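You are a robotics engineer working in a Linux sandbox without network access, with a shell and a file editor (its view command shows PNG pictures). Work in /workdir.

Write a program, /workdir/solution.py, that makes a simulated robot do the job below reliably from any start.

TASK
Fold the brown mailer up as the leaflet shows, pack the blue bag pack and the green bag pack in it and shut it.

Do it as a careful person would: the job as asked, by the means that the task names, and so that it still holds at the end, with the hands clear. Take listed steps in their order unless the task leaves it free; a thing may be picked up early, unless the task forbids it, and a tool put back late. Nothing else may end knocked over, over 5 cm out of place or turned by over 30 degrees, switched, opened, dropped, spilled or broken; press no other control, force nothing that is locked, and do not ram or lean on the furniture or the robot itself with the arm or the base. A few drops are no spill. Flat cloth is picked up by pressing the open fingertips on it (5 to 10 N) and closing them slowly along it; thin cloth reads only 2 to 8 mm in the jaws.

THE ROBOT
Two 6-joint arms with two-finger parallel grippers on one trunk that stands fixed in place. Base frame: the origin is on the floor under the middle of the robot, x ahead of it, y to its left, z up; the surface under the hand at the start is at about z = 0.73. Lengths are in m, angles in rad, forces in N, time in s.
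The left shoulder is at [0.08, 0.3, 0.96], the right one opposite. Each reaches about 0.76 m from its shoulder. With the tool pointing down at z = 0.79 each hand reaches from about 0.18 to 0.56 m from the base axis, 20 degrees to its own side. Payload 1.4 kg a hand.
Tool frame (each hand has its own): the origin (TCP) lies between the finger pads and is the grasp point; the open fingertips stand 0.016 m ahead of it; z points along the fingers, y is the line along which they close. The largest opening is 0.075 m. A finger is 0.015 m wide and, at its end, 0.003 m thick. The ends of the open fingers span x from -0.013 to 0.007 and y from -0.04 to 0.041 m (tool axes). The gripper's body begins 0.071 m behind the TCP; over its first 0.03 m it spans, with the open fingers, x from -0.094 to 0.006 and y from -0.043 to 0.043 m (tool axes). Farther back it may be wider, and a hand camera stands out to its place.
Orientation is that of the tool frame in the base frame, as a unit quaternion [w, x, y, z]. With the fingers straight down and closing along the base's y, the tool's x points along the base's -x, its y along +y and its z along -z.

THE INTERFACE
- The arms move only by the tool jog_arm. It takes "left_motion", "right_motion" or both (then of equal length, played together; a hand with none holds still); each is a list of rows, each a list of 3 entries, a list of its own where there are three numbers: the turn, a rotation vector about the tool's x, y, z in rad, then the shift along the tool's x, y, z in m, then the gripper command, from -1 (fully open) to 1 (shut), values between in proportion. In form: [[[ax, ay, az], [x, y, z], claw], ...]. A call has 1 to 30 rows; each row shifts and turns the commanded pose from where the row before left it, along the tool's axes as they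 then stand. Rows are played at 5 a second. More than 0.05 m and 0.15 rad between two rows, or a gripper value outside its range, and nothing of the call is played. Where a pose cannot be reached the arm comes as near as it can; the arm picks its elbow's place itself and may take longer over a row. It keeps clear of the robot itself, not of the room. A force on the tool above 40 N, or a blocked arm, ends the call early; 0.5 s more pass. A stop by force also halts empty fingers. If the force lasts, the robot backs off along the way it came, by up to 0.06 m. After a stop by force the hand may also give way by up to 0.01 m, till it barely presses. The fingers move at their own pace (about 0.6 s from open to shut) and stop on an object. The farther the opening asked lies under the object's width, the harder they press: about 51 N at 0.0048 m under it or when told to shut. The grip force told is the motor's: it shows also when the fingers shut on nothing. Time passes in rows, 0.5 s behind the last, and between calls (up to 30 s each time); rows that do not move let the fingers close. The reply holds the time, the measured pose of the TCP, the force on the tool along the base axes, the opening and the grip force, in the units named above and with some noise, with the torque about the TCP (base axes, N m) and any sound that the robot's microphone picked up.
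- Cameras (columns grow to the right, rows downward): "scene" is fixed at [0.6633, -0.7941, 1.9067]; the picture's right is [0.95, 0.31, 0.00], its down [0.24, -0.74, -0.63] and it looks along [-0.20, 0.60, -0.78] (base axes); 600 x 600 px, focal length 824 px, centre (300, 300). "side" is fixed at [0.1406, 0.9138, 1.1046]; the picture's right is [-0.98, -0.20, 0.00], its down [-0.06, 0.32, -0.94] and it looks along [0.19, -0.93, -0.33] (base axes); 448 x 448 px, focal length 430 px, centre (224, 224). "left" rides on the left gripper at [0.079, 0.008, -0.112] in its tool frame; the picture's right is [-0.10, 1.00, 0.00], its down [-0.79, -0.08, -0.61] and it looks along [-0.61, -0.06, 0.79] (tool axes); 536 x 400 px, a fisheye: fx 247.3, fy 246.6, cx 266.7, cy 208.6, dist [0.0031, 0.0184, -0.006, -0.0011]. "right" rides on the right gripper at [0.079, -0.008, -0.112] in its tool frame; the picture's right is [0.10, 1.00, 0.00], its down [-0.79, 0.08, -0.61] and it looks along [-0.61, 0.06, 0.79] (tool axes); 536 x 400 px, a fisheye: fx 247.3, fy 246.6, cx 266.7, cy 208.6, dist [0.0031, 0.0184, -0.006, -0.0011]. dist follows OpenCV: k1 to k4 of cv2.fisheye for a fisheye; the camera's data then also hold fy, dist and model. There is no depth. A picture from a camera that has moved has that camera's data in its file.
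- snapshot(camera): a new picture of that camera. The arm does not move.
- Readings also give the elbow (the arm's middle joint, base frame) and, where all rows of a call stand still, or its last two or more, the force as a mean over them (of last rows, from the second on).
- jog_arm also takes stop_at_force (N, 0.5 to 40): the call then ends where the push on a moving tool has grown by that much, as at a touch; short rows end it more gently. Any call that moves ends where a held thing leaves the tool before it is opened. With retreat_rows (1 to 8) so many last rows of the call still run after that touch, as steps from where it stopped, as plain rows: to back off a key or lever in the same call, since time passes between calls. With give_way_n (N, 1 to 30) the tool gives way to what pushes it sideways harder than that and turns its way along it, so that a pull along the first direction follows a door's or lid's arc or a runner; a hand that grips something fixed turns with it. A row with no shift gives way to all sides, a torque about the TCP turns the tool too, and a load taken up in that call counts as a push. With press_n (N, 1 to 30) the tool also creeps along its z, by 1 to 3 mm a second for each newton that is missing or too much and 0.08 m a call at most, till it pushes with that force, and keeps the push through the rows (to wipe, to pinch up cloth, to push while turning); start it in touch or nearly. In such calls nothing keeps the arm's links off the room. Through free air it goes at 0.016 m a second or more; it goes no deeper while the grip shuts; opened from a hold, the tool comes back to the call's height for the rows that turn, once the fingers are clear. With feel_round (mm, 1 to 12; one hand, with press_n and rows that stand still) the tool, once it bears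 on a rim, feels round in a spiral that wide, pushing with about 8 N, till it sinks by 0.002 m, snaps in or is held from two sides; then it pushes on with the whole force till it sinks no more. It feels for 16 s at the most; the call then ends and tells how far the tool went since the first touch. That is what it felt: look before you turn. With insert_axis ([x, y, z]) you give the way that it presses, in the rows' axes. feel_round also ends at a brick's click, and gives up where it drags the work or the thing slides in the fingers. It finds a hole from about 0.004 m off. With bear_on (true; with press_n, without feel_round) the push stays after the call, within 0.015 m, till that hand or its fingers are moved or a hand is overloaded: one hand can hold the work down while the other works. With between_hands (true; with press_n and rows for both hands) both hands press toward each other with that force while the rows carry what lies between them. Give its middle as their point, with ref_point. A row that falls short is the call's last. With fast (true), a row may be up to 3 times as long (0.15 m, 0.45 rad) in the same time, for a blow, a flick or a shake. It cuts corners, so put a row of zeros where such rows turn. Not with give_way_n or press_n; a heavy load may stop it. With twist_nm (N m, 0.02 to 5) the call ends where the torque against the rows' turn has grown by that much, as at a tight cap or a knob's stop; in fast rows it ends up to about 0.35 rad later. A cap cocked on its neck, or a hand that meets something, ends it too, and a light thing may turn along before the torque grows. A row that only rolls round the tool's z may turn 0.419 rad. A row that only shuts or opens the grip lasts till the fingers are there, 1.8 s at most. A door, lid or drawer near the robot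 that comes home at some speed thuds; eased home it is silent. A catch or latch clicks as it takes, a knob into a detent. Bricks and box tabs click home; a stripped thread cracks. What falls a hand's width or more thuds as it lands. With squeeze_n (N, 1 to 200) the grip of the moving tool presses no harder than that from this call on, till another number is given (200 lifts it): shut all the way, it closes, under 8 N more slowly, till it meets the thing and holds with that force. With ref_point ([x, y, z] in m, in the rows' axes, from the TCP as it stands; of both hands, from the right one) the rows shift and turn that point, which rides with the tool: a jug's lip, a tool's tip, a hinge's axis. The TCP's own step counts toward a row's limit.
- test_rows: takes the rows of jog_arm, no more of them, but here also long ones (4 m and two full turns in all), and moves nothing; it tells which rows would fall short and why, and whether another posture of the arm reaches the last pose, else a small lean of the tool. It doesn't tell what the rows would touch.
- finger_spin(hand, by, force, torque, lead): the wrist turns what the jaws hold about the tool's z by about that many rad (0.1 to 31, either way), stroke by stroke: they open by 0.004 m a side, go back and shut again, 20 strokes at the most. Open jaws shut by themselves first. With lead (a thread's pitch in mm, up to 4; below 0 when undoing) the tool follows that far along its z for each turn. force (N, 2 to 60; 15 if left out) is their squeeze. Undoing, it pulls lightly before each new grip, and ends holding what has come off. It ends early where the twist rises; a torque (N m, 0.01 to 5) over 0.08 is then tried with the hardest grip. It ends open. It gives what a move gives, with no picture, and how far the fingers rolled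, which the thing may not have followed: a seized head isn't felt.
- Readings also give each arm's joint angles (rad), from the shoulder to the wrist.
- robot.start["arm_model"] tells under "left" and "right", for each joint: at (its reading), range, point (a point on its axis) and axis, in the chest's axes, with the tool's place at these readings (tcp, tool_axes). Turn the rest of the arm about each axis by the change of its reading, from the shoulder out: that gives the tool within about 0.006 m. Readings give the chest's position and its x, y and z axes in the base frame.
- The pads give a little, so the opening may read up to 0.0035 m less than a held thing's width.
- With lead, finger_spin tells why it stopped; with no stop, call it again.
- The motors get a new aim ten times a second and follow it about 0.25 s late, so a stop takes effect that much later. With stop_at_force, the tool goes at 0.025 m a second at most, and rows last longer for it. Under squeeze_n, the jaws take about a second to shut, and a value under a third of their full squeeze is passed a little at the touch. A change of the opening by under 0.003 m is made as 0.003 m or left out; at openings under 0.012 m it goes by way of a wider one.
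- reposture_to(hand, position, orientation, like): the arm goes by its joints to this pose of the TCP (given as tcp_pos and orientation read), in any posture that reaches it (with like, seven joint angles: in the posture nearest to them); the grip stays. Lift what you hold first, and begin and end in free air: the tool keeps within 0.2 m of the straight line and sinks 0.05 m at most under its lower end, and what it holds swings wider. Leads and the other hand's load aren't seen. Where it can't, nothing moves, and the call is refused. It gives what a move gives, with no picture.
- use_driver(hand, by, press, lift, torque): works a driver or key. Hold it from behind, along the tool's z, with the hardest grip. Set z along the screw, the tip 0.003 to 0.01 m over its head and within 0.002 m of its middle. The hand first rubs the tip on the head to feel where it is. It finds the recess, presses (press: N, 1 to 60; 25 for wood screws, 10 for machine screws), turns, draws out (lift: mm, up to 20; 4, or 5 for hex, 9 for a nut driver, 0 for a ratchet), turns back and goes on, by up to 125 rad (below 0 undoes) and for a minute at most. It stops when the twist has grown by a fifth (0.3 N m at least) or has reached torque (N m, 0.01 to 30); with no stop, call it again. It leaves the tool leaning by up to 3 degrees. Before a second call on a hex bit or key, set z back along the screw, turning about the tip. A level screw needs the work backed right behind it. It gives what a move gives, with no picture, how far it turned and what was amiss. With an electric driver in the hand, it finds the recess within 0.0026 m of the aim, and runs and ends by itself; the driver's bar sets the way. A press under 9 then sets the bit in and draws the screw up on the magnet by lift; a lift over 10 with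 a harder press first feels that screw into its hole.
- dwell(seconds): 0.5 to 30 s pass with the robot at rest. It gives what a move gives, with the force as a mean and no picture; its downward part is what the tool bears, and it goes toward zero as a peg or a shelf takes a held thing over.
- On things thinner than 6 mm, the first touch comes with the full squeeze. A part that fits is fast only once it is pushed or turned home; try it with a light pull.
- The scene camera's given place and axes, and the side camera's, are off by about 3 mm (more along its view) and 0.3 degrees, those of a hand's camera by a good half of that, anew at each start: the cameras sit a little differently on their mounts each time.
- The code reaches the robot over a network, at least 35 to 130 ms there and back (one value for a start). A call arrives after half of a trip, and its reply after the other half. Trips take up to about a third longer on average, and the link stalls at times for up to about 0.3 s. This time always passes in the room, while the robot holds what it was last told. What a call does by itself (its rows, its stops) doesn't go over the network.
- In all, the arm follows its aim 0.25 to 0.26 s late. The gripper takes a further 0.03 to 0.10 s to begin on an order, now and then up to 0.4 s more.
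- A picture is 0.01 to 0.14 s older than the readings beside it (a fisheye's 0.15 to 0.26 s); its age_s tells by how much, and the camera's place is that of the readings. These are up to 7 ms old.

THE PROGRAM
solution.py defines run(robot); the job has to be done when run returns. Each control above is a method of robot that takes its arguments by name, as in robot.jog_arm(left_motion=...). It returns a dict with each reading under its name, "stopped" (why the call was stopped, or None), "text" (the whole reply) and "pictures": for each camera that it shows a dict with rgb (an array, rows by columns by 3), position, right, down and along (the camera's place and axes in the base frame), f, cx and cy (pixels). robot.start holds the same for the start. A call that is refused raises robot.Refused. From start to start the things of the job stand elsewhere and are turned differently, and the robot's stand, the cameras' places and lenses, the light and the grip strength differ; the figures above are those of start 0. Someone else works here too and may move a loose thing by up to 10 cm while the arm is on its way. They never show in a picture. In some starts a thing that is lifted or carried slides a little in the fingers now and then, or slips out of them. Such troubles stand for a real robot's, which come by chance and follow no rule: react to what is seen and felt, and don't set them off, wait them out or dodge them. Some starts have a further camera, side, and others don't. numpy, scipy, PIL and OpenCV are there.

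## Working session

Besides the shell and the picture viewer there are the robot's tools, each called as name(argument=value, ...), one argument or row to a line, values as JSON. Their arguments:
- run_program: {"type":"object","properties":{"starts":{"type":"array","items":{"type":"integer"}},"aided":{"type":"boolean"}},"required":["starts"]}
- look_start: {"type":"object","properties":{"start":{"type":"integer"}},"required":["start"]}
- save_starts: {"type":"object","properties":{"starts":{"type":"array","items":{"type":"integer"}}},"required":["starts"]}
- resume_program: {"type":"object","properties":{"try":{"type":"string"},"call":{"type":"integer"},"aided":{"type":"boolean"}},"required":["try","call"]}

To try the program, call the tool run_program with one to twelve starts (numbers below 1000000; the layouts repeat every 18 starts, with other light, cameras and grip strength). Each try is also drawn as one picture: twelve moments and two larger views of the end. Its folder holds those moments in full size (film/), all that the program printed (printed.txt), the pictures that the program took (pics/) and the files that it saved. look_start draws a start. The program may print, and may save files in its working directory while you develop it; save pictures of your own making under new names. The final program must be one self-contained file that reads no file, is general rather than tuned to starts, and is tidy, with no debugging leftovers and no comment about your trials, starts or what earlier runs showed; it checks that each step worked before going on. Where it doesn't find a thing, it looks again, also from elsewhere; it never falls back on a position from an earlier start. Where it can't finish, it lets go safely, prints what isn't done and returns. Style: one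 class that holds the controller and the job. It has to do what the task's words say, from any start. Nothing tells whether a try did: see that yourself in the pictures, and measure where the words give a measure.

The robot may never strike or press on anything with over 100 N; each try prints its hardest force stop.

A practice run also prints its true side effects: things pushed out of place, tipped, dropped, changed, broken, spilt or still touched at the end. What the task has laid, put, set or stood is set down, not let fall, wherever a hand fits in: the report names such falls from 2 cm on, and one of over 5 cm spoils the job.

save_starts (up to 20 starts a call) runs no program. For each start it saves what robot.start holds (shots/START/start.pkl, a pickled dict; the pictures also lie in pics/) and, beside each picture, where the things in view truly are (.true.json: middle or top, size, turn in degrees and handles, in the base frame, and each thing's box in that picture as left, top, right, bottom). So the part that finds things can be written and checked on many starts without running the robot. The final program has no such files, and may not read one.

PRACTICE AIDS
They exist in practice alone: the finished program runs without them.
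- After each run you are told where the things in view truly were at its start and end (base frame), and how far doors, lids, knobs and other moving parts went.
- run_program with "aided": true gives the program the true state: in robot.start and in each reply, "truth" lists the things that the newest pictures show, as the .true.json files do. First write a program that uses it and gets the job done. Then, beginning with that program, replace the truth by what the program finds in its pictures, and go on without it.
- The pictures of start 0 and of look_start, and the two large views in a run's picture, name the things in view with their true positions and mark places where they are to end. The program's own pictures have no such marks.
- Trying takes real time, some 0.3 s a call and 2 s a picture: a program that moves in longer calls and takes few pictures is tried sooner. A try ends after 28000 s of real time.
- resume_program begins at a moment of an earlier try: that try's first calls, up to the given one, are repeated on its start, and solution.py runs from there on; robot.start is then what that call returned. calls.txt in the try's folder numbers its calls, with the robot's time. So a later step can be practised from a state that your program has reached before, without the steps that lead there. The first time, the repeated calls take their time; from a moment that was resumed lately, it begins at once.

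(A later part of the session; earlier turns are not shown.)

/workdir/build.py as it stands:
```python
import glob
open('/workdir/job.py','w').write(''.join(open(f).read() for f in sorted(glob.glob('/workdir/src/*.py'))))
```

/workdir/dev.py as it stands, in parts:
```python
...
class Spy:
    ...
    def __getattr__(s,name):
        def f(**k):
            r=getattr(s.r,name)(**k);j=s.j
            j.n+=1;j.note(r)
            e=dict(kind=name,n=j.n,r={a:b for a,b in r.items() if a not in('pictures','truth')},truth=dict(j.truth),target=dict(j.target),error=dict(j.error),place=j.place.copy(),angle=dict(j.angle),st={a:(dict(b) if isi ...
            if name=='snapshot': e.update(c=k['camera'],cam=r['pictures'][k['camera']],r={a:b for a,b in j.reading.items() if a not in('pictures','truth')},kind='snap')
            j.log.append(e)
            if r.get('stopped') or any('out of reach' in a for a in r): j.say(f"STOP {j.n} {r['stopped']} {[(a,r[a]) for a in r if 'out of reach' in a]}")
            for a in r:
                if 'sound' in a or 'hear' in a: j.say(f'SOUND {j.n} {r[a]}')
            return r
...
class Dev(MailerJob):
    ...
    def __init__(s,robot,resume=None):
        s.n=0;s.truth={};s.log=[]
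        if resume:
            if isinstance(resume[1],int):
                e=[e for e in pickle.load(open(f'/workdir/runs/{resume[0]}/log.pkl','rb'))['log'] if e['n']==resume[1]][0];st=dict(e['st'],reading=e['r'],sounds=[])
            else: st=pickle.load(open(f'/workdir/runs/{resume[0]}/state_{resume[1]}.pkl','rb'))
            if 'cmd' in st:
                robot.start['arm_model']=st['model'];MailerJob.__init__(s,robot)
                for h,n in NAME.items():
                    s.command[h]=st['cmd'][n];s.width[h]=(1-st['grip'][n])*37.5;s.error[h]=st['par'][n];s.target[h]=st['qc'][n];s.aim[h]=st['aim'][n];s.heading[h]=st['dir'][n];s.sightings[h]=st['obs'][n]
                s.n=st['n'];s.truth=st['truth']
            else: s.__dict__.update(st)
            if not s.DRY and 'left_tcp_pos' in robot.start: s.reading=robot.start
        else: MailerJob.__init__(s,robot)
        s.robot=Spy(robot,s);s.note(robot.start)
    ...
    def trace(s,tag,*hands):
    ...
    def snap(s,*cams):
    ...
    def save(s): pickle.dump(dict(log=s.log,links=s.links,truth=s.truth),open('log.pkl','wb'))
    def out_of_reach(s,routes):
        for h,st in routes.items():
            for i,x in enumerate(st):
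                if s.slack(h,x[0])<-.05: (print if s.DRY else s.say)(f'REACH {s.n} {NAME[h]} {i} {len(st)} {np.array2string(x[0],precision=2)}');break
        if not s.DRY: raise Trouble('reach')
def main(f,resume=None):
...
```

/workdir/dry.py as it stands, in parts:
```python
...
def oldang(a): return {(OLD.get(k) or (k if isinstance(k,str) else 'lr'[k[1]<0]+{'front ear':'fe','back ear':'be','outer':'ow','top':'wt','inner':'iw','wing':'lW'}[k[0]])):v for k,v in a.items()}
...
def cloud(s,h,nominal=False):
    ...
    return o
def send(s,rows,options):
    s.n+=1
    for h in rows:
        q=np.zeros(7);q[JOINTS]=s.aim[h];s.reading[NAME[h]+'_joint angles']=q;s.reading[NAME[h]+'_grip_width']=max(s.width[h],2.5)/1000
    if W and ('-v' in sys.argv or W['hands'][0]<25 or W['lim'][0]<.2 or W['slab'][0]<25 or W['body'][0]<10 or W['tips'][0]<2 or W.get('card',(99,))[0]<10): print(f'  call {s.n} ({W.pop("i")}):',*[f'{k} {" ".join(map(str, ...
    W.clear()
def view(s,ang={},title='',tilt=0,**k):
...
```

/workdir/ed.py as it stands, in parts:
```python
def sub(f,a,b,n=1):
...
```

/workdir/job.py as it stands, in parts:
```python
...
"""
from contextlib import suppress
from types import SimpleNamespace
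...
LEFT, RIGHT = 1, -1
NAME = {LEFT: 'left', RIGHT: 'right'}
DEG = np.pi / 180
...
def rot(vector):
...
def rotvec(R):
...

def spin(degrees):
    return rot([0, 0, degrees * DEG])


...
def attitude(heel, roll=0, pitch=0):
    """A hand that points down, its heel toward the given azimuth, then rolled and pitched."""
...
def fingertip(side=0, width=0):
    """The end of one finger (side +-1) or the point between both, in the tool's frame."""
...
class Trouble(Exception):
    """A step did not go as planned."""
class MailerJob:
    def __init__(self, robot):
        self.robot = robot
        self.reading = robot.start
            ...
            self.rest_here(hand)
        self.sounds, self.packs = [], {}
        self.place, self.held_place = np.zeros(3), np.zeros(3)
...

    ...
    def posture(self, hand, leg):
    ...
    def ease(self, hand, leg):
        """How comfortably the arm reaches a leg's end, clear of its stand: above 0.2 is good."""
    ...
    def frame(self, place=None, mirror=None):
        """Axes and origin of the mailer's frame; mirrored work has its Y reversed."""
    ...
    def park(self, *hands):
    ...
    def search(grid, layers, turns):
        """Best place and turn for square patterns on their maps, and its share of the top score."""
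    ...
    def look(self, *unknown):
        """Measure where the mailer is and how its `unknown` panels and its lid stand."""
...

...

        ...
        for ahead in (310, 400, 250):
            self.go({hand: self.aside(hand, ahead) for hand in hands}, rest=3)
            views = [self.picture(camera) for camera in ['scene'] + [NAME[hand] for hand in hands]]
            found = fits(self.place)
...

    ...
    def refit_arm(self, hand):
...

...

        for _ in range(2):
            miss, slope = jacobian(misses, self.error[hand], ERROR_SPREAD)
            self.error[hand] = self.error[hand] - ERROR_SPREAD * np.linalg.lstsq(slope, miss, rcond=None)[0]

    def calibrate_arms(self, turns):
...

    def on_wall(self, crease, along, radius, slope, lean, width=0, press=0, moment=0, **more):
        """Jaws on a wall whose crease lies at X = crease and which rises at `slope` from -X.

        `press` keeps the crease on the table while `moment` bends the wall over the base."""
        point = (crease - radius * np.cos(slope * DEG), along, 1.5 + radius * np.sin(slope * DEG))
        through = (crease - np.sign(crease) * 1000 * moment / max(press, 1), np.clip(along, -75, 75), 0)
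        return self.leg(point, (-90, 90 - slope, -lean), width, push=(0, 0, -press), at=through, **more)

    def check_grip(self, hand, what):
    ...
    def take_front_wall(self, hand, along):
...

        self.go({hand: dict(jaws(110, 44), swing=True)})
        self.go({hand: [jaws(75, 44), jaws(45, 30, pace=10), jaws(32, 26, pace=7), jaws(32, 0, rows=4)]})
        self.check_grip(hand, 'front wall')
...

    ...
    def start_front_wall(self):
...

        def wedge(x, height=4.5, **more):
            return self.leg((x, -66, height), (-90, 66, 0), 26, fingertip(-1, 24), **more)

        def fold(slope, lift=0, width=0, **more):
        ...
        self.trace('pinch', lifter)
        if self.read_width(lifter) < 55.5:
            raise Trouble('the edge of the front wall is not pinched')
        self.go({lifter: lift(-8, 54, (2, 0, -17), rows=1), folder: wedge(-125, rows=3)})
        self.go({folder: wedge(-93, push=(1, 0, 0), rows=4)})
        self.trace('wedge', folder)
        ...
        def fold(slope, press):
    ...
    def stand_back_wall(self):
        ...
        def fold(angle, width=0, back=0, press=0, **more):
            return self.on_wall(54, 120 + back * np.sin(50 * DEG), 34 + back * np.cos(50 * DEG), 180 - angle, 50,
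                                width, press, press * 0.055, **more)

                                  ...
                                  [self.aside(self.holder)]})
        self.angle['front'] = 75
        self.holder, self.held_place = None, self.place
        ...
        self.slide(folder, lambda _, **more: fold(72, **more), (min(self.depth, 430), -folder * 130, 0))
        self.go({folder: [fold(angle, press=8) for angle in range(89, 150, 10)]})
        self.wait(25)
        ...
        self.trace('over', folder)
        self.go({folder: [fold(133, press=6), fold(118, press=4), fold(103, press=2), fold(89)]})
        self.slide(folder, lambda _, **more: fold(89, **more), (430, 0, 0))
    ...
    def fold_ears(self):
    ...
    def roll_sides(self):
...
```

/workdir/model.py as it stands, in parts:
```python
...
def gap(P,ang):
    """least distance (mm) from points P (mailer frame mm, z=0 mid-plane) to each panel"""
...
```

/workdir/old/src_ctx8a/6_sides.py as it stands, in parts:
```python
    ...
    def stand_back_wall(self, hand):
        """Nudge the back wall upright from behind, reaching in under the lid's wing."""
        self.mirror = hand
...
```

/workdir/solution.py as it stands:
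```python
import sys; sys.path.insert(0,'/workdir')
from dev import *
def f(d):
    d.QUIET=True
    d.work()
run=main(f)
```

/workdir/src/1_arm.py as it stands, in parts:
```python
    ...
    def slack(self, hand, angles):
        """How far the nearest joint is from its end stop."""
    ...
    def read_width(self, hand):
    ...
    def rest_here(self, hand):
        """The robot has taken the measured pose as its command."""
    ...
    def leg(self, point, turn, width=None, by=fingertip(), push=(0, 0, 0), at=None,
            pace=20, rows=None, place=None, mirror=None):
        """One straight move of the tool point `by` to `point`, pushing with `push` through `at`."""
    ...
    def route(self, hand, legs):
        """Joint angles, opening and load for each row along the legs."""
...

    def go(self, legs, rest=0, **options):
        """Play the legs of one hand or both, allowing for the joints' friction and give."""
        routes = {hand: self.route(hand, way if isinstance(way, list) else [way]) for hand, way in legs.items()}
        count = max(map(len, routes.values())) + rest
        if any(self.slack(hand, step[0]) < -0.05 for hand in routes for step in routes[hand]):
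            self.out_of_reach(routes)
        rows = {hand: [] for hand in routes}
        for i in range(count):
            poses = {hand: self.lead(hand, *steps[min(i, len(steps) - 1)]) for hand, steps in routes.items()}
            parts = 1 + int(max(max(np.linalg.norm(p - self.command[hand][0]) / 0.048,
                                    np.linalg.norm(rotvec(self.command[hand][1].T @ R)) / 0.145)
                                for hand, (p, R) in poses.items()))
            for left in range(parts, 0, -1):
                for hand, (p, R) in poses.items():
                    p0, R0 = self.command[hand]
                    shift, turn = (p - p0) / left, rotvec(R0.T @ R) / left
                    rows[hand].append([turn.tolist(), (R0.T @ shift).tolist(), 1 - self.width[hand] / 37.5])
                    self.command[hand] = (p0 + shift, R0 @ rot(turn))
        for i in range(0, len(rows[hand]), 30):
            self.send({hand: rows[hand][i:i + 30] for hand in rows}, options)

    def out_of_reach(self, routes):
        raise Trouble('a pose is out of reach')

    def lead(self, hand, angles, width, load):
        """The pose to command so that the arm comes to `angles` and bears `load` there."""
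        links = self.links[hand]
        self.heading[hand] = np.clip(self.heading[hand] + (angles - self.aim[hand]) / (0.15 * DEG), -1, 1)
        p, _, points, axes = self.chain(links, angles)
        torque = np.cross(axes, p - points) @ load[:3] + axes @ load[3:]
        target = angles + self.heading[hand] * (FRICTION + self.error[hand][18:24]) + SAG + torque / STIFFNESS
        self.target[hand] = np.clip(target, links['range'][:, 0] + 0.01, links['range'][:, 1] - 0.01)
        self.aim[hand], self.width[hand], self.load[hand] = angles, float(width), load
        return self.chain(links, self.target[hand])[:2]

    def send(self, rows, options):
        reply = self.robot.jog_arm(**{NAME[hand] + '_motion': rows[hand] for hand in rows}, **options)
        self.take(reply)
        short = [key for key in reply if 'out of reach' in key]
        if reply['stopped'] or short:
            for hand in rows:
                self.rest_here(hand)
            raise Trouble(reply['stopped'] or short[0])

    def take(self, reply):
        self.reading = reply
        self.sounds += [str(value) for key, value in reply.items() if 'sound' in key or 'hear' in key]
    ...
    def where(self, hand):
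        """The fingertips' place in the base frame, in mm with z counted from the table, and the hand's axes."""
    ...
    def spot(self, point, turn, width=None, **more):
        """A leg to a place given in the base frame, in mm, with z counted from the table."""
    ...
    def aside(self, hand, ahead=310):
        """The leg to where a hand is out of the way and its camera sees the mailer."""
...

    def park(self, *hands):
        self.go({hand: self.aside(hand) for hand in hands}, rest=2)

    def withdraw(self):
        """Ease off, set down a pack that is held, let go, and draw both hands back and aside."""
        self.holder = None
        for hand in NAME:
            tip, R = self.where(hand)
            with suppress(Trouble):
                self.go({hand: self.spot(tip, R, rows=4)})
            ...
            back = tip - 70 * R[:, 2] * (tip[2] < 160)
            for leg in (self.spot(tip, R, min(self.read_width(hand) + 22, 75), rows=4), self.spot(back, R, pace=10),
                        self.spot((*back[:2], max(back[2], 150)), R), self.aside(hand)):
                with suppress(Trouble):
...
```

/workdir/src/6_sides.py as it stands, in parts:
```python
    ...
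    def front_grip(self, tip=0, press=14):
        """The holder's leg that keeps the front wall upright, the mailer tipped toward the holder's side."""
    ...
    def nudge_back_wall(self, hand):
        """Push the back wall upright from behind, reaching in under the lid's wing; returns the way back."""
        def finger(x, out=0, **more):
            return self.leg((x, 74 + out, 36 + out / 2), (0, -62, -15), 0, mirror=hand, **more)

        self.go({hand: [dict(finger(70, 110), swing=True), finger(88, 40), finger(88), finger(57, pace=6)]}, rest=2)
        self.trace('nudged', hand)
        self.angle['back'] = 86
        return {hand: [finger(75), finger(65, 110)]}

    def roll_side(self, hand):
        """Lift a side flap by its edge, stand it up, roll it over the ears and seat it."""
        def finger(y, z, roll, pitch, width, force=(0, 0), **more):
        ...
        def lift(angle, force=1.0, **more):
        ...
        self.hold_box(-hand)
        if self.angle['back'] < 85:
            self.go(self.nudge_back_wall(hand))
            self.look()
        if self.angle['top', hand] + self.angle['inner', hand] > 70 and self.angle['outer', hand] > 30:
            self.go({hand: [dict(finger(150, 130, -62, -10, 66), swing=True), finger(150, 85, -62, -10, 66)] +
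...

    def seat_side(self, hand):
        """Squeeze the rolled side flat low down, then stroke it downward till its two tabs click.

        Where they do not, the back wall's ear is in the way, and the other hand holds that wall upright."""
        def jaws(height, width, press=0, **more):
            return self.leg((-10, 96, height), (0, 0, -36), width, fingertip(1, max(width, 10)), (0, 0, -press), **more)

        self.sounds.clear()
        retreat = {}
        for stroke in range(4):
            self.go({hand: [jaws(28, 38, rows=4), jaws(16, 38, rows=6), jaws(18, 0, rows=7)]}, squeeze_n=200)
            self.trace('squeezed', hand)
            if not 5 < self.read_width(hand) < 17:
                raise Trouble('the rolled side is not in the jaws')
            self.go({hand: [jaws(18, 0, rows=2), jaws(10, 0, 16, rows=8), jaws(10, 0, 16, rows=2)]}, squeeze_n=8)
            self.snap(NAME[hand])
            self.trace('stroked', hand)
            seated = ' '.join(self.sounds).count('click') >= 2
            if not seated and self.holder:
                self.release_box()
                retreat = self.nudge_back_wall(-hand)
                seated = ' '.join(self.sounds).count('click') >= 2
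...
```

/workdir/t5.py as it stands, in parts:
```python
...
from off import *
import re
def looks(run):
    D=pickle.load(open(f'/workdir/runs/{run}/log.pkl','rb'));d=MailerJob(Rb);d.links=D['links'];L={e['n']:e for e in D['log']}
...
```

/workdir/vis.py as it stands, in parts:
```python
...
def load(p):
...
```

```bash
cd /workdir && cat > t9.py <<'E'
from dry import *
d=Dev(Rb,('056_start9','stand_back_wall'));d.place=np.array([430,-130,0.]);d.mirror=1
def pose(angle,bend,lean=50,along=120,radius=34):
    a=angle*DEG;u=np.array([np.cos(a),0,np.sin(a)]);B=rot(-u*bend*DEG)
    return d.leg(np.array([54,90,1.5])+B@(radius*u+[0,along-90,0]),B@attitude(-90,angle-90,-lean),0)
d.park(1,-1)
for angle,bend,front,lean,along in [(143,0,84,50,120),(149,0,84,50,120),(149,0,70,50,120),(155,15,70,50,120),(155,20,70,50,124),(160,20,70,50,124),(160,20,65,55,124),(160,25,70,50,124)]:
    l=pose(angle,bend,lean,along);d.aim[1]=d.posture(1,l);d.width[1]=3
    R,t=d.frame();c=(cloud(d,1)-t)@R*1000
    g=model.gap(np.c_[-c[:,1],c[:,0],c[:,2]-1.5],oldang({**d.angle,'back':angle,'front':front,('back ear',1):-bend,('wing',1):-bend,('front ear',1):-6}))
    print(angle,bend,front,lean,along,{k:round(float(v),1) for k,v in g.items() if v<15},'zmin',c[:,2].min().round(),'ease',round(d.ease(1,l),2))
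    if (angle,bend)in((149,0),(160,20)) and len(LOG)<3: view(d,{'back':angle,'front':front,('back ear',1):-bend,('wing',1):-bend},views=((0,90),(0,0),(90,0)))
cv2.imwrite('v/a.png',np.vstack(LOG[1:]))
E
python t9.py
```

```text
143 0 84 50 120 {'fw': 12.8, 'lbe': -0.7, 'lfe': 5.0, 'low': 14.0, 'liw': 13.2, 'llW': -1.0} zmin 16.0 ease 0.25
149 0 84 50 120 {'fw': 12.1, 'lbe': -0.7, 'lfe': -1.4, 'low': 11.2, 'liw': 3.7, 'llW': -1.0} zmin 7.0 ease 0.09
  view 0  l {'lbe': -0.7, 'lfe': -1.4, 'liw': 3.7, 'llW': -1.0}
149 0 70 50 120 {'fw': 7.3, 'lbe': -0.7, 'lfe': 0.2, 'low': 11.2, 'liw': 3.7, 'llW': -1.0} zmin 7.0 ease 0.09
  view 1  l {'fw': 7.3, 'lbe': -0.7, 'lfe': -0.8, 'liw': 3.7, 'llW': -1.0}
155 15 70 50 120 {'fw': 7.1, 'l': 14.7, 'lbe': -0.7, 'lfe': -1.0, 'llW': -1.4} zmin 19.0 ease 0.34
155 20 70 50 124 {'fw': 10.4, 'lbe': -0.7, 'lfe': -0.5, 'llW': -1.3} zmin 23.0 ease 0.42
160 20 70 50 124 {'fw': 7.8, 'lbe': -0.7, 'lfe': -1.4, 'llW': -1.3} zmin 21.0 ease 0.34
  view 2  l {'fw': 7.8, 'lbe': -0.7, 'lfe': -1.5, 'llW': -1.3}
160 20 65 55 124 {'lbe': -0.7, 'lfe': -1.3, 'llW': -1.2} zmin 21.0 ease 0.35
160 25 70 50 124 {'fw': 6.7, 'lbe': -0.7, 'lfe': -1.4, 'llW': -0.6} zmin 24.0 ease 0.31
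```

View /workdir/v/a.png

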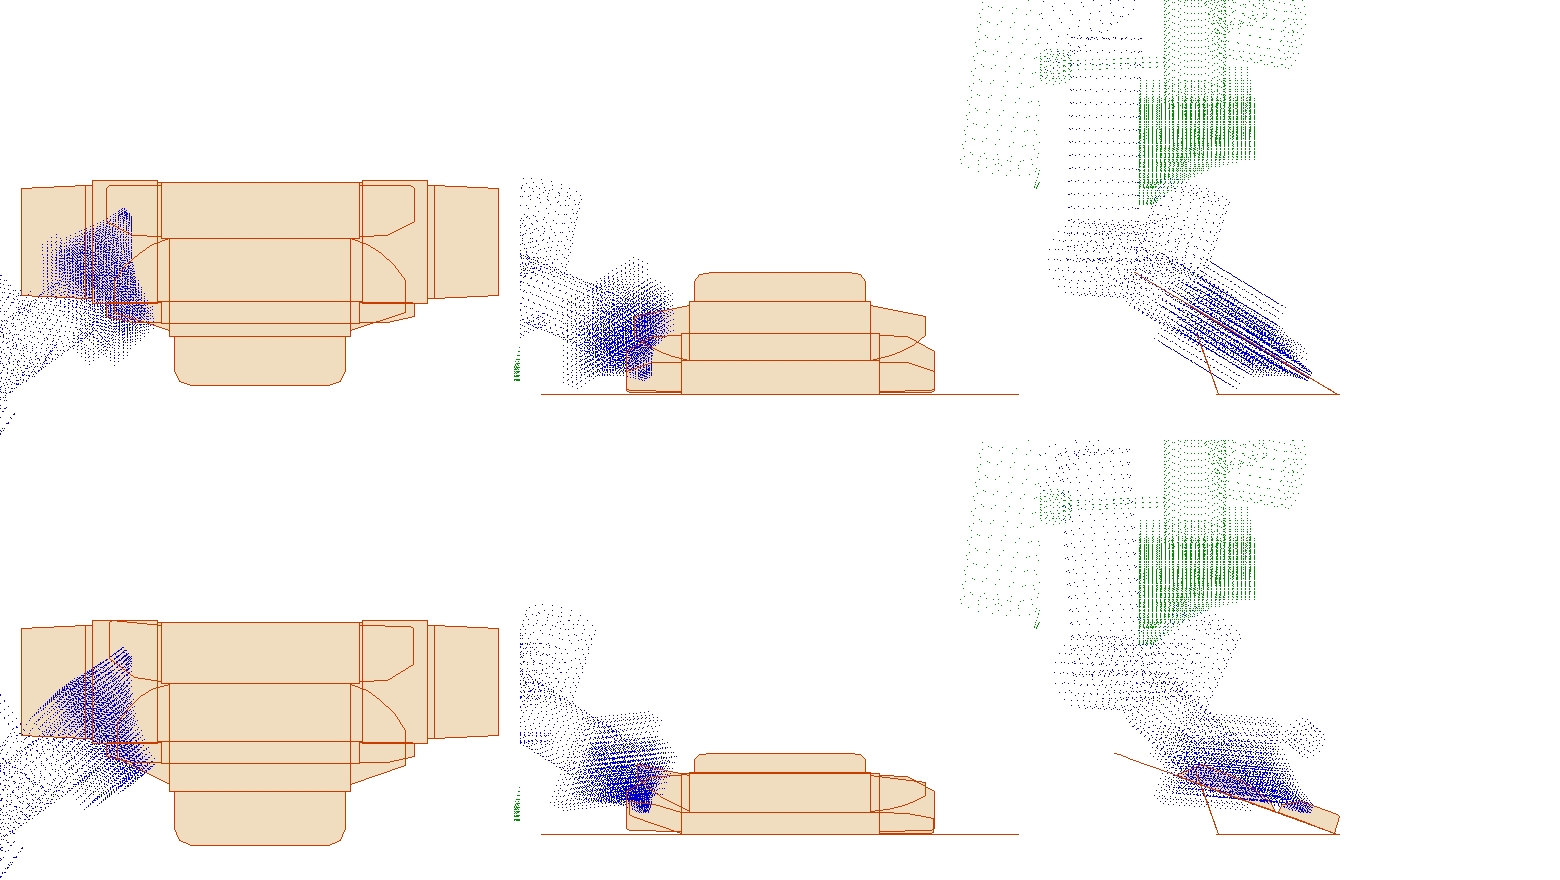

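```bash
cd /workdir && cat > t9.py <<'E'
from dry import *
d=Dev(Rb,('056_start9','stand_back_wall'));d.mirror=1
print(d.links[1]['range'].T)
def pose(angle,bend,lean=25,along=120,radius=34):
    a=angle*DEG;u=np.array([np.cos(a),0,np.sin(a)]);B=rot(-u*bend*DEG)
    return d.leg(np.array([54,90,1.5])+B@(radius*u+[0,along-90,0]),B@attitude(90,90-angle,lean),0)
d.park(1,-1)
for place,angle,bend in [((440,-100,40),38,0),((440,-100,40),75,0),((430,-130,0),75,0),((430,-130,0),120,10),((430,-130,0),158,15),((430,-130,20),158,15),((430,-130,40),158,15),((430,-100,40),158,15),((430,-40,40),158,15),((430,-130,-20),158,15),((430,0,0),89,0)]:
    d.place=np.array(place,float)
    l=pose(angle,bend);d.aim[1]=d.posture(1,l);d.width[1]=3
    R,t=d.frame();c=(cloud(d,1)-t)@R*1000
    g=model.gap(np.c_[-c[:,1],c[:,0],c[:,2]-1.5],oldang({**d.angle,'back':angle,'front':84,('back ear',1):-bend,('front ear',1):-6}))
    print(place,angle,bend,{k:round(float(v),1) for k,v in g.items() if v<15},'zmin',c[:,2].min().round(),'ease',round(d.ease(1,l),2),np.array2string(d.aim[1],precision=2))
E
python t9.py
```

```text
[[-2.6 -1.5  0.  -1.5  0.  -2.1]
 [ 3.   2.1  3.1  1.5  3.1  2.1]]
(440, -100, 40) 38 0 {'tf': 8.4, 'lbe': -0.7, 'llW': 12.7} zmin 9.0 ease -0.55 [0.24 0.94 1.76 0.54 0.6  2.61]
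(440, -100, 40) 75 0 {'tf': 8.4, 'lbe': -0.7, 'llW': 12.7} zmin 31.0 ease -0.77 [0.48 0.57 2.19 0.01 1.18 2.83]
(430, -130, 0) 75 0 {'tf': 8.4, 'lbe': -0.7, 'llW': 12.7} zmin 31.0 ease 0.09 [0.39 1.19 0.92 1.05 1.07 1.97]
(430, -130, 0) 120 10 {'tf': 8.8, 'lbe': -0.7, 'llW': 13.0} zmin 30.0 ease 0.26 [ 0.51  0.73  1.95 -0.17  1.4   1.8 ]
(430, -130, 0) 158 15 {'tf': 8.9, 'lbe': -0.7, 'low': 14.2, 'llW': 13.6} zmin 17.0 ease 0.27 [ 0.64  0.92  2.33 -1.27  1.72  1.54]
(430, -130, 20) 158 15 {'tf': 8.9, 'lbe': -0.7, 'low': 14.3, 'llW': 13.7} zmin 17.0 ease 0.17 [ 0.91  0.87  2.4  -1.14  2.26  1.89]
(430, -130, 40) 158 15 {'tf': 8.9, 'lbe': -0.7, 'low': 14.3, 'llW': 13.7} zmin 17.0 ease -0.59 [ 1.16  0.84  2.12 -0.21  2.65  2.65]
(430, -100, 40) 158 15 {'tf': 8.9, 'lbe': -0.7, 'low': 14.3, 'llW': 13.7} zmin 17.0 ease -0.52 [ 1.13  0.8   2.27 -0.38  2.63  2.58]
(430, -40, 40) 158 15 {'tf': 8.9, 'lbe': -0.7, 'low': 14.3, 'llW': 13.7} zmin 17.0 ease -0.34 [ 1.03  0.77  2.53 -0.76  2.59  2.4 ]
(430, -130, -20) 158 15 {'tf': 8.9, 'lbe': -0.7, 'low': 14.2, 'llW': 13.6} zmin 17.0 ease 0.51 [ 0.47  0.98  2.05 -1.03  1.26  1.3 ]
(430, 0, 0) 89 0 {'tf': 8.4, 'lbe': -0.7, 'llW': 12.7} zmin 33.0 ease 0.37 [0.14 0.84 1.6  0.61 1.14 1.69]
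```

```bash
cd /workdir && cat > t9.py <<'E'
from dry import *
d=Dev(Rb,('056_start9','stand_back_wall'));d.mirror=1;d.place=np.array([430,-130,0.])
def pose(angle,bend,lean=50,along=120,radius=34):
    a=angle*DEG;u=np.array([np.cos(a),0,np.sin(a)]);B=rot(-u*bend*DEG)
    return d.leg(np.array([54,90,1.5])+B@(radius*u+[0,along-90,0]),B@attitude(-90,angle-90,-lean),0)
d.park(1,-1)
def gaps(angle,bend,front,lean,along,radius):
    l=pose(angle,bend,lean,along,radius);d.aim[1]=d.posture(1,l);d.width[1]=3
    R,t=d.frame();c=(cloud(d,1)-t)@R*1000
    return model.gap(np.c_[-c[:,1],c[:,0],c[:,2]-1.5],oldang({**d.angle,'back':angle,'front':front,('front ear',1):-6})),c[:,2].min()
for lean,along,radius in[(50,120,34),(55,122,34),(55,124,30),(57,124,36)]:
  for bend in(0,20,30,40):
    o=f'{lean} {along} {radius} bend {bend} z38 {gaps(38,0,84,lean,along,radius)[1]:.0f}:'
    for front in(84,70,60):
        o+=f' front {front}: '+str(next((a for a in range(140,171) if gaps(a,bend,front,lean,along,radius)[0]['lfe']<0),None))
    print(o)
E
python t9.py
```

```text
50 120 34 bend 0 z38 30: front 84: 146 front 70: 150 front 60: 152
50 120 34 bend 20 z38 30: front 84: 150 front 70: 153 front 60: 155
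50 120 34 bend 30 z38 30: front 84: 152 front 70: 154 front 60: 156
50 120 34 bend 40 z38 30: front 84: 155 front 70: 156 front 60: 157
55 122 34 bend 0 z38 21: front 84: 148 front 70: 151 front 60: 154
55 122 34 bend 20 z38 21: front 84: 154 front 70: 156 front 60: 157
55 122 34 bend 30 z38 21: front 84: 156 front 70: 158 front 60: 159
55 122 34 bend 40 z38 21: front 84: 159 front 70: 160 front 60: 161
55 124 30 bend 0 z38 19: front 84: 147 front 70: 151 front 60: 153
55 124 30 bend 20 z38 19: front 84: 153 front 70: 155 front 60: 158
55 124 30 bend 30 z38 19: front 84: 156 front 70: 157 front 60: 161
55 124 30 bend 40 z38 19: front 84: 158 front 70: 160 front 60: 163
57 124 36 bend 0 z38 18: front 84: 150 front 70: 152 front 60: 154
57 124 36 bend 20 z38 18: front 84: 157 front 70: 158 front 60: 160
57 124 36 bend 30 z38 18: front 84: 160 front 70: 161 front 60: 162
57 124 36 bend 40 z38 18: front 84: 162 front 70: 164 front 60: 165
```

```bash
cd /workdir && cp -r src old/src_ctx9a && cat ed.py && cat > e1.py <<'E'
from ed import sub
s=open('src/1_arm.py').read()
a=s.index('    def go(self');b=s.index('    def out_of_reach')
s=s[:a]+'''    def go(self, legs, rest=0, **options):
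        """Play the legs of one hand or both, and then some rows at rest."""
        routes = {hand: self.route(hand, way if isinstance(way, list) else [way]) for hand, way in legs.items()}
        if any(self.slack(hand, step[0]) < -0.05 for hand in routes for step in routes[hand]):
            self.out_of_reach(routes)
        steps = [{hand: route[min(i, len(route) - 1)] for hand, route in routes.items()}
                 for i in range(max(map(len, routes.values())) + rest)]
        while steps:
            steps = self.play(steps, options)

    def play(self, steps, options):
        """Send as many steps as fit into one call, and return those that are left."""
        rows, step_of_row = {hand: [] for hand in steps[0]}, []
        idle = {hand: (self.aim[hand], self.width[hand], self.load[hand]) for hand in NAME}
        for index, step in enumerate(steps):
            poses = {hand: self.lead(hand, *step[hand]) for hand in step}
            parts = 1 + int(max(max(np.linalg.norm(p - self.command[hand][0]) / 0.048,
                                    np.linalg.norm(rotvec(self.command[hand][1].T @ R)) / 0.145)
                                for hand, (p, R) in poses.items()))
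            if len(step_of_row) + parts > 30:
                break
            step_of_row += [index] * parts
            for left in range(parts, 0, -1):
                for hand, (p, R) in poses.items():
                    p0, R0 = self.command[hand]
                    shift, turn = (p - p0) / left, rotvec(R0.T @ R) / left
                    rows[hand].append([turn.tolist(), (R0.T @ shift).tolist(), 1 - self.width[hand] / 37.5])
                    self.command[hand] = (p0 + shift, R0 @ rot(turn))
        stop = self.send(rows, options)
        if not stop:
            return steps[step_of_row[-1] + 1:]
        brushed = re.search(r'row (\\d+) \\((\\w+) hand\\): the held thing left', stop)
        if brushed:
            index = step_of_row[min(int(brushed[1]), len(step_of_row)) - 1]
            rest = [{**idle, **step} for step in steps[index:]]
            if rest[0][LEFT if brushed[2] == 'left' else RIGHT][1] > 0:
                return rest
        raise Trouble(stop.split(';')[0])

'''+s[b:]
a=s.index('    def send(self');b=s.index('    def take(self')
s=s[:a]+'''    def send(self, rows, options):
        """Make the call, and tell why it ended early, if it did."""
        self.take(self.robot.jog_arm(**{NAME[hand] + '_motion': rows[hand] for hand in rows}, **options))
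        stop = self.reading['stopped'] or next((key for key in self.reading if 'out of reach' in key), None)
        if stop:
            for hand in NAME:
                self.rest_here(hand)
            self.adrift = set(NAME)
        return stop

'''+s[b:]
open('src/1_arm.py','w').write(s)
sub('1','''    def park(self, *hands):
        self.go({hand: self.aside(hand) for hand in hands}, rest=2)
''','''    def park(self, *hands, ahead=310):
        """Move hands aside; one whose command is in doubt after a stop gets a known one there."""
        self.go({hand: self.aside(hand, ahead) for hand in hands}, rest=3)
        for hand in self.adrift.intersection(hands):
            p, R = self.command[hand]
            with suppress(self.robot.Refused):
                self.take(self.robot.reposture_to(hand=NAME[hand], position=p.tolist(), orientation=matrix_quaternion(R),
                                                  like=self.reading[NAME[hand] + '_joint angles']))
                self.adrift.remove(hand)
''')
sub('1','''            for leg in (self.spot(tip, R, min(self.read_width(hand) + 22, 75), rows=4), self.spot(back, R, pace=10),
                        self.spot((*back[:2], max(back[2], 150)), R), self.aside(hand)):''',
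'''            for leg in (self.spot(tip, R, min(self.read_width(hand) + 22, 75), rows=4), self.spot(0.7 * tip + 0.3 * back, R, pace=7),
                        self.spot(back, R, 75, pace=7), self.spot((*back[:2], max(back[2], 150)), R), self.aside(hand)):''')
sub('1','''        self.holder = None
        for hand in NAME:
            tip, R = self.where(hand)
            with suppress''','''        hands, self.holder = sorted(NAME, key=lambda hand: hand == self.holder), None
        for hand in hands:
            tip, R = self.where(hand)
            with suppress''')
sub('1','''        for hand in NAME:
            tip, R = self.where(hand)
            back =''','''        for hand in hands:
            tip, R = self.where(hand)
            back =''')
sub('0','from contextlib import suppress','import re\nfrom contextlib import suppress')
sub('0','''def spin(degrees):''','''def matrix_quaternion(R):
    half = rotvec(R) / 2
    angle = np.linalg.norm(half)
    return [float(np.cos(angle)), *(half * np.sinc(angle / np.pi)).tolist()]


def spin(degrees):''')
sub('0',"self.sounds, self.packs = [], {}","self.sounds, self.packs, self.adrift = [], {}, set()")
sub('2','''            self.go({hand: self.aside(hand, ahead) for hand in hands}, rest=3)
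''','''            self.park(*hands, ahead=ahead)
''')
# walls
sub('5','''    def on_wall(self, crease, along, radius, slope, lean, width=0, press=0, moment=0, **more):
        """Jaws on a wall whose crease lies at X = crease and which rises at `slope` from -X.

        `press` keeps the crease on the table while `moment` bends the wall over the base."""
        point = (crease - radius * np.cos(slope * DEG), along, 1.5 + radius * np.sin(slope * DEG))
        through = (crease - np.sign(crease) * 1000 * moment / max(press, 1), np.clip(along, -75, 75), 0)
        return self.leg(point, (-90, 90 - slope, -lean), width, push=(0, 0, -press), at=through, **more)
''','''    def on_wall(self, crease, along, radius, slope, lean, width=0, press=0, moment=0, bend=0, **more):
        """Jaws on a wall whose crease lies at X = crease and which rises at `slope` from -X, or on its ear, bent by `bend`.

        `press` keeps the crease on the table while `moment` bends the wall over the base."""
        up = np.array([-np.cos(slope * DEG), 0, np.sin(slope * DEG)])
        ear = rot(up * bend * DEG)
        through = (crease - np.sign(crease) * 1000 * moment / max(press, 1), np.clip(along, -75, 75), 0)
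        return self.leg((crease, 90, 1.5) + radius * up + (along - 90) * ear[:, 1], ear @ attitude(-90, 90 - slope, -lean),
                        width, push=(0, 0, -press), at=through, **more)
''')
sub('5','''        self.go({hand: dict(jaws(110, 44), swing=True)})
        self.go({hand: [jaws(75, 44), jaws(45, 30, pace=10), jaws(32, 26, pace=7), jaws(32, 0, rows=4)]})''',
'''        self.go({hand: dict(jaws(110, 56), swing=True)})
        self.go({hand: [jaws(75, 56), jaws(48, 56 if self.angle['front'] > 60 else 36, pace=10), jaws(44, 30, rows=2),
                        jaws(32, 26, pace=7), jaws(32, 0, rows=4)]})''')
sub('5',"if self.read_width(lifter) < 55.5:","if self.read_width(lifter) < 54.8:")
sub('5','''        self.go({lifter: lift(-8, 54, (2, 0, -17), rows=1), folder: wedge(-125, rows=3)})
        self.go({folder: wedge(-93, push=(1, 0, 0), rows=4)})''','''        self.go({lifter: lift(-8, 54, (2, 0, -17), rows=1), folder: wedge(-130, push=(0, 0, -2), rows=4)})
        self.go({folder: wedge(-93, push=(1.8, 0, -2), rows=5)})''')
sub('5',"def wedge(x, height=4.5, **more):","def wedge(x, height=3.5, **more):")
sub('5','''            return self.on_wall(54, 120 + back * np.sin(50 * DEG), 34 + back * np.cos(50 * DEG), 180 - angle, 50,
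                                width, press, press * 0.055, **more)''','''            return self.on_wall(54, 121 + back * np.sin(56 * DEG), 34 + back * np.cos(56 * DEG), 180 - angle, 56,
                                width, press, press * 0.055, np.interp(angle, (115, 155), (0, -24)), **more)''')
sub('5',"self.angle['front'] = 75","self.angle['front'] = 81")
sub('5',"for angle in range(89, 150, 10)]})","for angle in range(89, 160, 10)]})")
sub('5',"[fold(133, press=6), fold(118, press=4), fold(103, press=2), fold(89)]","[fold(145, press=7), fold(131, press=5), fold(117, press=3), fold(103, press=1), fold(89)]")
sub('6','''return self.leg((x, 74 + out, 36 + out / 2), (0, -62, -15), 0, mirror=hand, **more)''','''return self.leg((x, 74 + out, 30 + out / 2), (0, -67, -15), 0, **more)''')
s=open('src/6_sides.py').read()
a=s.index('    def seat_side')
s=s[:a]+'''    def seat_side(self, hand):
        """Squeeze the rolled side flat low down, then stroke it downward till its two tabs click."""
        def jaws(height, width, press=0, **more):
            return self.leg((-10, 96, height), (0, 0, -36), width, fingertip(1, max(width, 10)), (0, 0, -press), **more)

        self.sounds.clear()
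        for _ in range(3):
            self.go({hand: [jaws(28, 38, rows=4), jaws(16, 38, rows=6), jaws(18, 0, rows=7)]}, squeeze_n=200)
            self.trace('squeezed', hand)
            if not 5 < self.read_width(hand) < 17:
                raise Trouble('the rolled side is not in the jaws')
            with suppress(Trouble):
                self.go({hand: [jaws(18, 0, rows=2), jaws(10, 0, 15, rows=8), jaws(10, 0, 15, rows=2)]}, squeeze_n=8)
            self.snap(NAME[hand])
            self.trace('stroked', hand)
            self.go({hand: jaws(14, 0, rows=4), -hand: self.front_grip()})
            if ' '.join(self.sounds).count('click') >= 2:
                self.go({hand: [jaws(16, 28, rows=4), self.leg((-50, 91, 90), (0, 0, -36), 28)]}, squeeze_n=200)
                return
        raise Trouble('the tabs do not click')
'''
open('src/6_sides.py','w').write(s)
sub('6','''reaching in under the lid's wing; returns the way back."""''','''reaching in under the lid's wing."""''')
sub('6','''finger(88), finger(57, pace=6)]}, rest=2)
        self.trace('nudged', hand)
        self.angle['back'] = 86
        return {hand: [finger(75), finger(65, 110)]}''','''finger(88),
                        finger(57, push=(-1.5, 0, 0), pace=6)]}, rest=2)
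        self.trace('nudged', hand)
        self.go({hand: [finger(75, rows=3), finger(65, 110)]})
        self.angle['back'] = 88
        self.look()''')
sub('6','''        if self.angle['back'] < 85:
            self.go(self.nudge_back_wall(hand))
            self.look()
''','''        for _ in range(2):
            if self.angle['back'] < 86:
                self.nudge_back_wall(hand)
''')
E
python e1.py && python build.py && sed -i "s/^def send(s,rows,options):/def send(s,rows,options):/" dry.py && python - <<'E'
s=open('/workdir/dev.py').read()
s=s.replace("            else: s.__dict__.update(st)\n","            else: s.adrift=set();s.__dict__.update(st)\n")
s=s.replace("{a:(dict(b) if isinstance(b,dict) else b) for a,b in j.__dict__.items()","{a:(b.copy() if isinstance(b,(dict,set)) else b) for a,b in j.__dict__.items()")
open('/workdir/dev.py','w').write(s)
E
cat > solution.py <<'E'
import sys; sys.path.insert(0,'/workdir')
from dev import *
def f(d):
    d.HIDE='xx'
    d.fold({'back': 86}, 68, d.stand_back_wall)
    d.fold_ears()
    d.roll_sides()
run=main(f,('056_start9',134))
E
```

```text
def sub(f,a,b,n=1):
    f=f if '/' in f or '.' in f else __import__('glob').glob(f'src/{f}*')[0]
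    s=open(f).read();assert s.count(a)==n,(f,a,s.count(a));open(f,'w').write(s.replace(a,b))
```

resume_program(
  try="056_start9",
  call=134,
  aided=true,
)

```text
start 9: the program ran to its end; ended at 865 s after 201 calls; force stops 0; side effects: none; picture: runs/057_start9/film.png
truly, at the start (base frame, m): brown mailer middle [0.533, -0.047, 0.731], turned 47.0 degrees; blue bag pack middle [0.489, 0.256, 0.738], turned -22.0 degrees; brown mailer inside top [0.53, -0.045, 0.733], turned 47.0 degrees; green bag pack middle [0.354, -0.359, 0.738], turned 30.0 degrees; brown mailer tuck flap middle [0.354, 0.117, 0.731], turned to -0.0 degrees (shut 90.0, open 0.0); brown mailer left inner wall middle [0.406, -0.186, 0.731], turned to 0.0 degrees (shut 90.0, open 0.0); brown mailer lid middle [0.411, 0.065, 0.731], turned to -0.0 degrees (shut 90.0, open 0.0); brown mailer left wall top middle [0.427, -0.162, 0.731], turned to 0.0 degrees (shut 90.0, open 0.0); brown mailer left lid wing middle [0.341, -0.011, 0.731], turned to 0.0 degrees (shut 90.0, open 0.0); brown mailer left outer wall middle [0.45, -0.138, 0.731], turned to -0.0 degrees (shut 90.0, open 0.0); brown mailer left back ear middle [0.396, -0.076, 0.731], turned to 0.0 degrees (shut 90.0, open 0.0); brown mailer right lid wing middle [0.481, 0.141, 0.731], turned to 0.0 degrees (shut 90.0, open 0.0); brown mailer left front ear middle [0.516, -0.187, 0.731], turned to -0.0 degrees (shut 90.0, open 0.0); brown mailer back wall middle [0.471, 0.009, 0.731], turned to -0.0 degrees (shut 90.0, open 0.0); brown mailer right back ear middle [0.549, 0.092, 0.731], turned to 0.0 degrees (shut 90.0, open 0.0); brown mailer front wall middle [0.594, -0.104, 0.731], turned to 0.0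 degrees (shut 90.0, open 0.0)
truly, at the end (base frame, m): brown mailer middle [0.476, 0.109, 0.731], turned -92.0 degrees; blue bag pack middle [0.405, 0.469, 0.738], turned 1.0 degrees; brown mailer inside top [0.48, 0.109, 0.733], turned -92.0 degrees; green bag pack middle [0.405, -0.456, 0.738], turned 0.0 degrees; brown mailer left inner wall middle [0.481, 0.297, 0.732], turned to 0.0 degrees (shut 90.0, open 0.0); brown mailer left front ear middle [0.446, 0.201, 0.761], turned to 86.9 degrees (shut 90.0, open 0.0); brown mailer left wall top middle [0.48, 0.265, 0.732], turned to 0.1 degrees (shut 90.0, open 0.0); brown mailer left outer wall middle [0.479, 0.232, 0.732], turned to 0.0 degrees (shut 90.0, open 0.0); brown mailer left lid wing middle [0.54, 0.211, 0.843], turned to -1.3 degrees (shut 90.0, open 0.0); brown mailer left back ear middle [0.51, 0.199, 0.761], turned to 86.8 degrees (shut 90.0, open 0.0); brown mailer front wall middle [0.42, 0.11, 0.761], turned to 86.1 degrees (shut 90.0, open 0.0); brown mailer tuck flap middle [0.542, 0.107, 0.921], turned to 0.1 degrees (shut 90.0, open 0.0); brown mailer lid middle [0.537, 0.107, 0.843], turned to -0.2 degrees (shut 90.0, open 0.0); brown mailer back wall middle [0.532, 0.107, 0.761], turned to 86.3 degrees (shut 90.0, open 0.0); brown mailer right wall top middle [0.472, -0.021, 0.781], turned to 44.9 degrees (shut 90.0, open 0.0); brown mailer right front ear middle [0.441, 0.017, 0.761], turned to 83.9 degrees (shut 90.0, open 0.0)
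truly, parts that move: brown mailer tuck flap turns from 90 (shut) to 0 (open) degrees: -0 at the start, -0 to 0.1 on the way, 0.1 at the end; brown mailer left inner wall turns from 90 (shut) to 0 (open) degrees: 0 at the start, 0 to 0 on the way, 0 at the end; brown mailer lid turns from 90 (shut) to 0 (open) degrees: -0 at the start, -1.1 to 0.4 on the way, -0.2 at the end; brown mailer left wall top turns from 90 (shut) to 0 (open) degrees: 0 at the start, 0 to 0.2 on the way, 0.1 at the end; brown mailer left lid wing turns from 90 (shut) to 0 (open) degrees: 0 at the start, -6.8 to 1.4 on the way, -1.3 at the end; brown mailer left outer wall turns from 90 (shut) to 0 (open) degrees: -0 at the start, -0 to 8.2 on the way, 0 at the end; brown mailer left back ear turns from 90 (shut) to 0 (open) degrees: 0 at the start, -24 to 146 on the way, 86.8 at the end; brown mailer right lid wing turns from 90 (shut) to 0 (open) degrees: 0 at the start, 0 to 1.9 on the way, 1.1 at the end
Setback: the tabs do not click.
Setback: the front wall is not in the jaws.
Setback: the front wall is not in the jaws.
Setback: the front wall is not in the jaws.
Setback: the front wall is not in the jaws.
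Setback: the front wall is not in the jaws.
TROUBLE the panel ('outer', 1) does not stay folded
```

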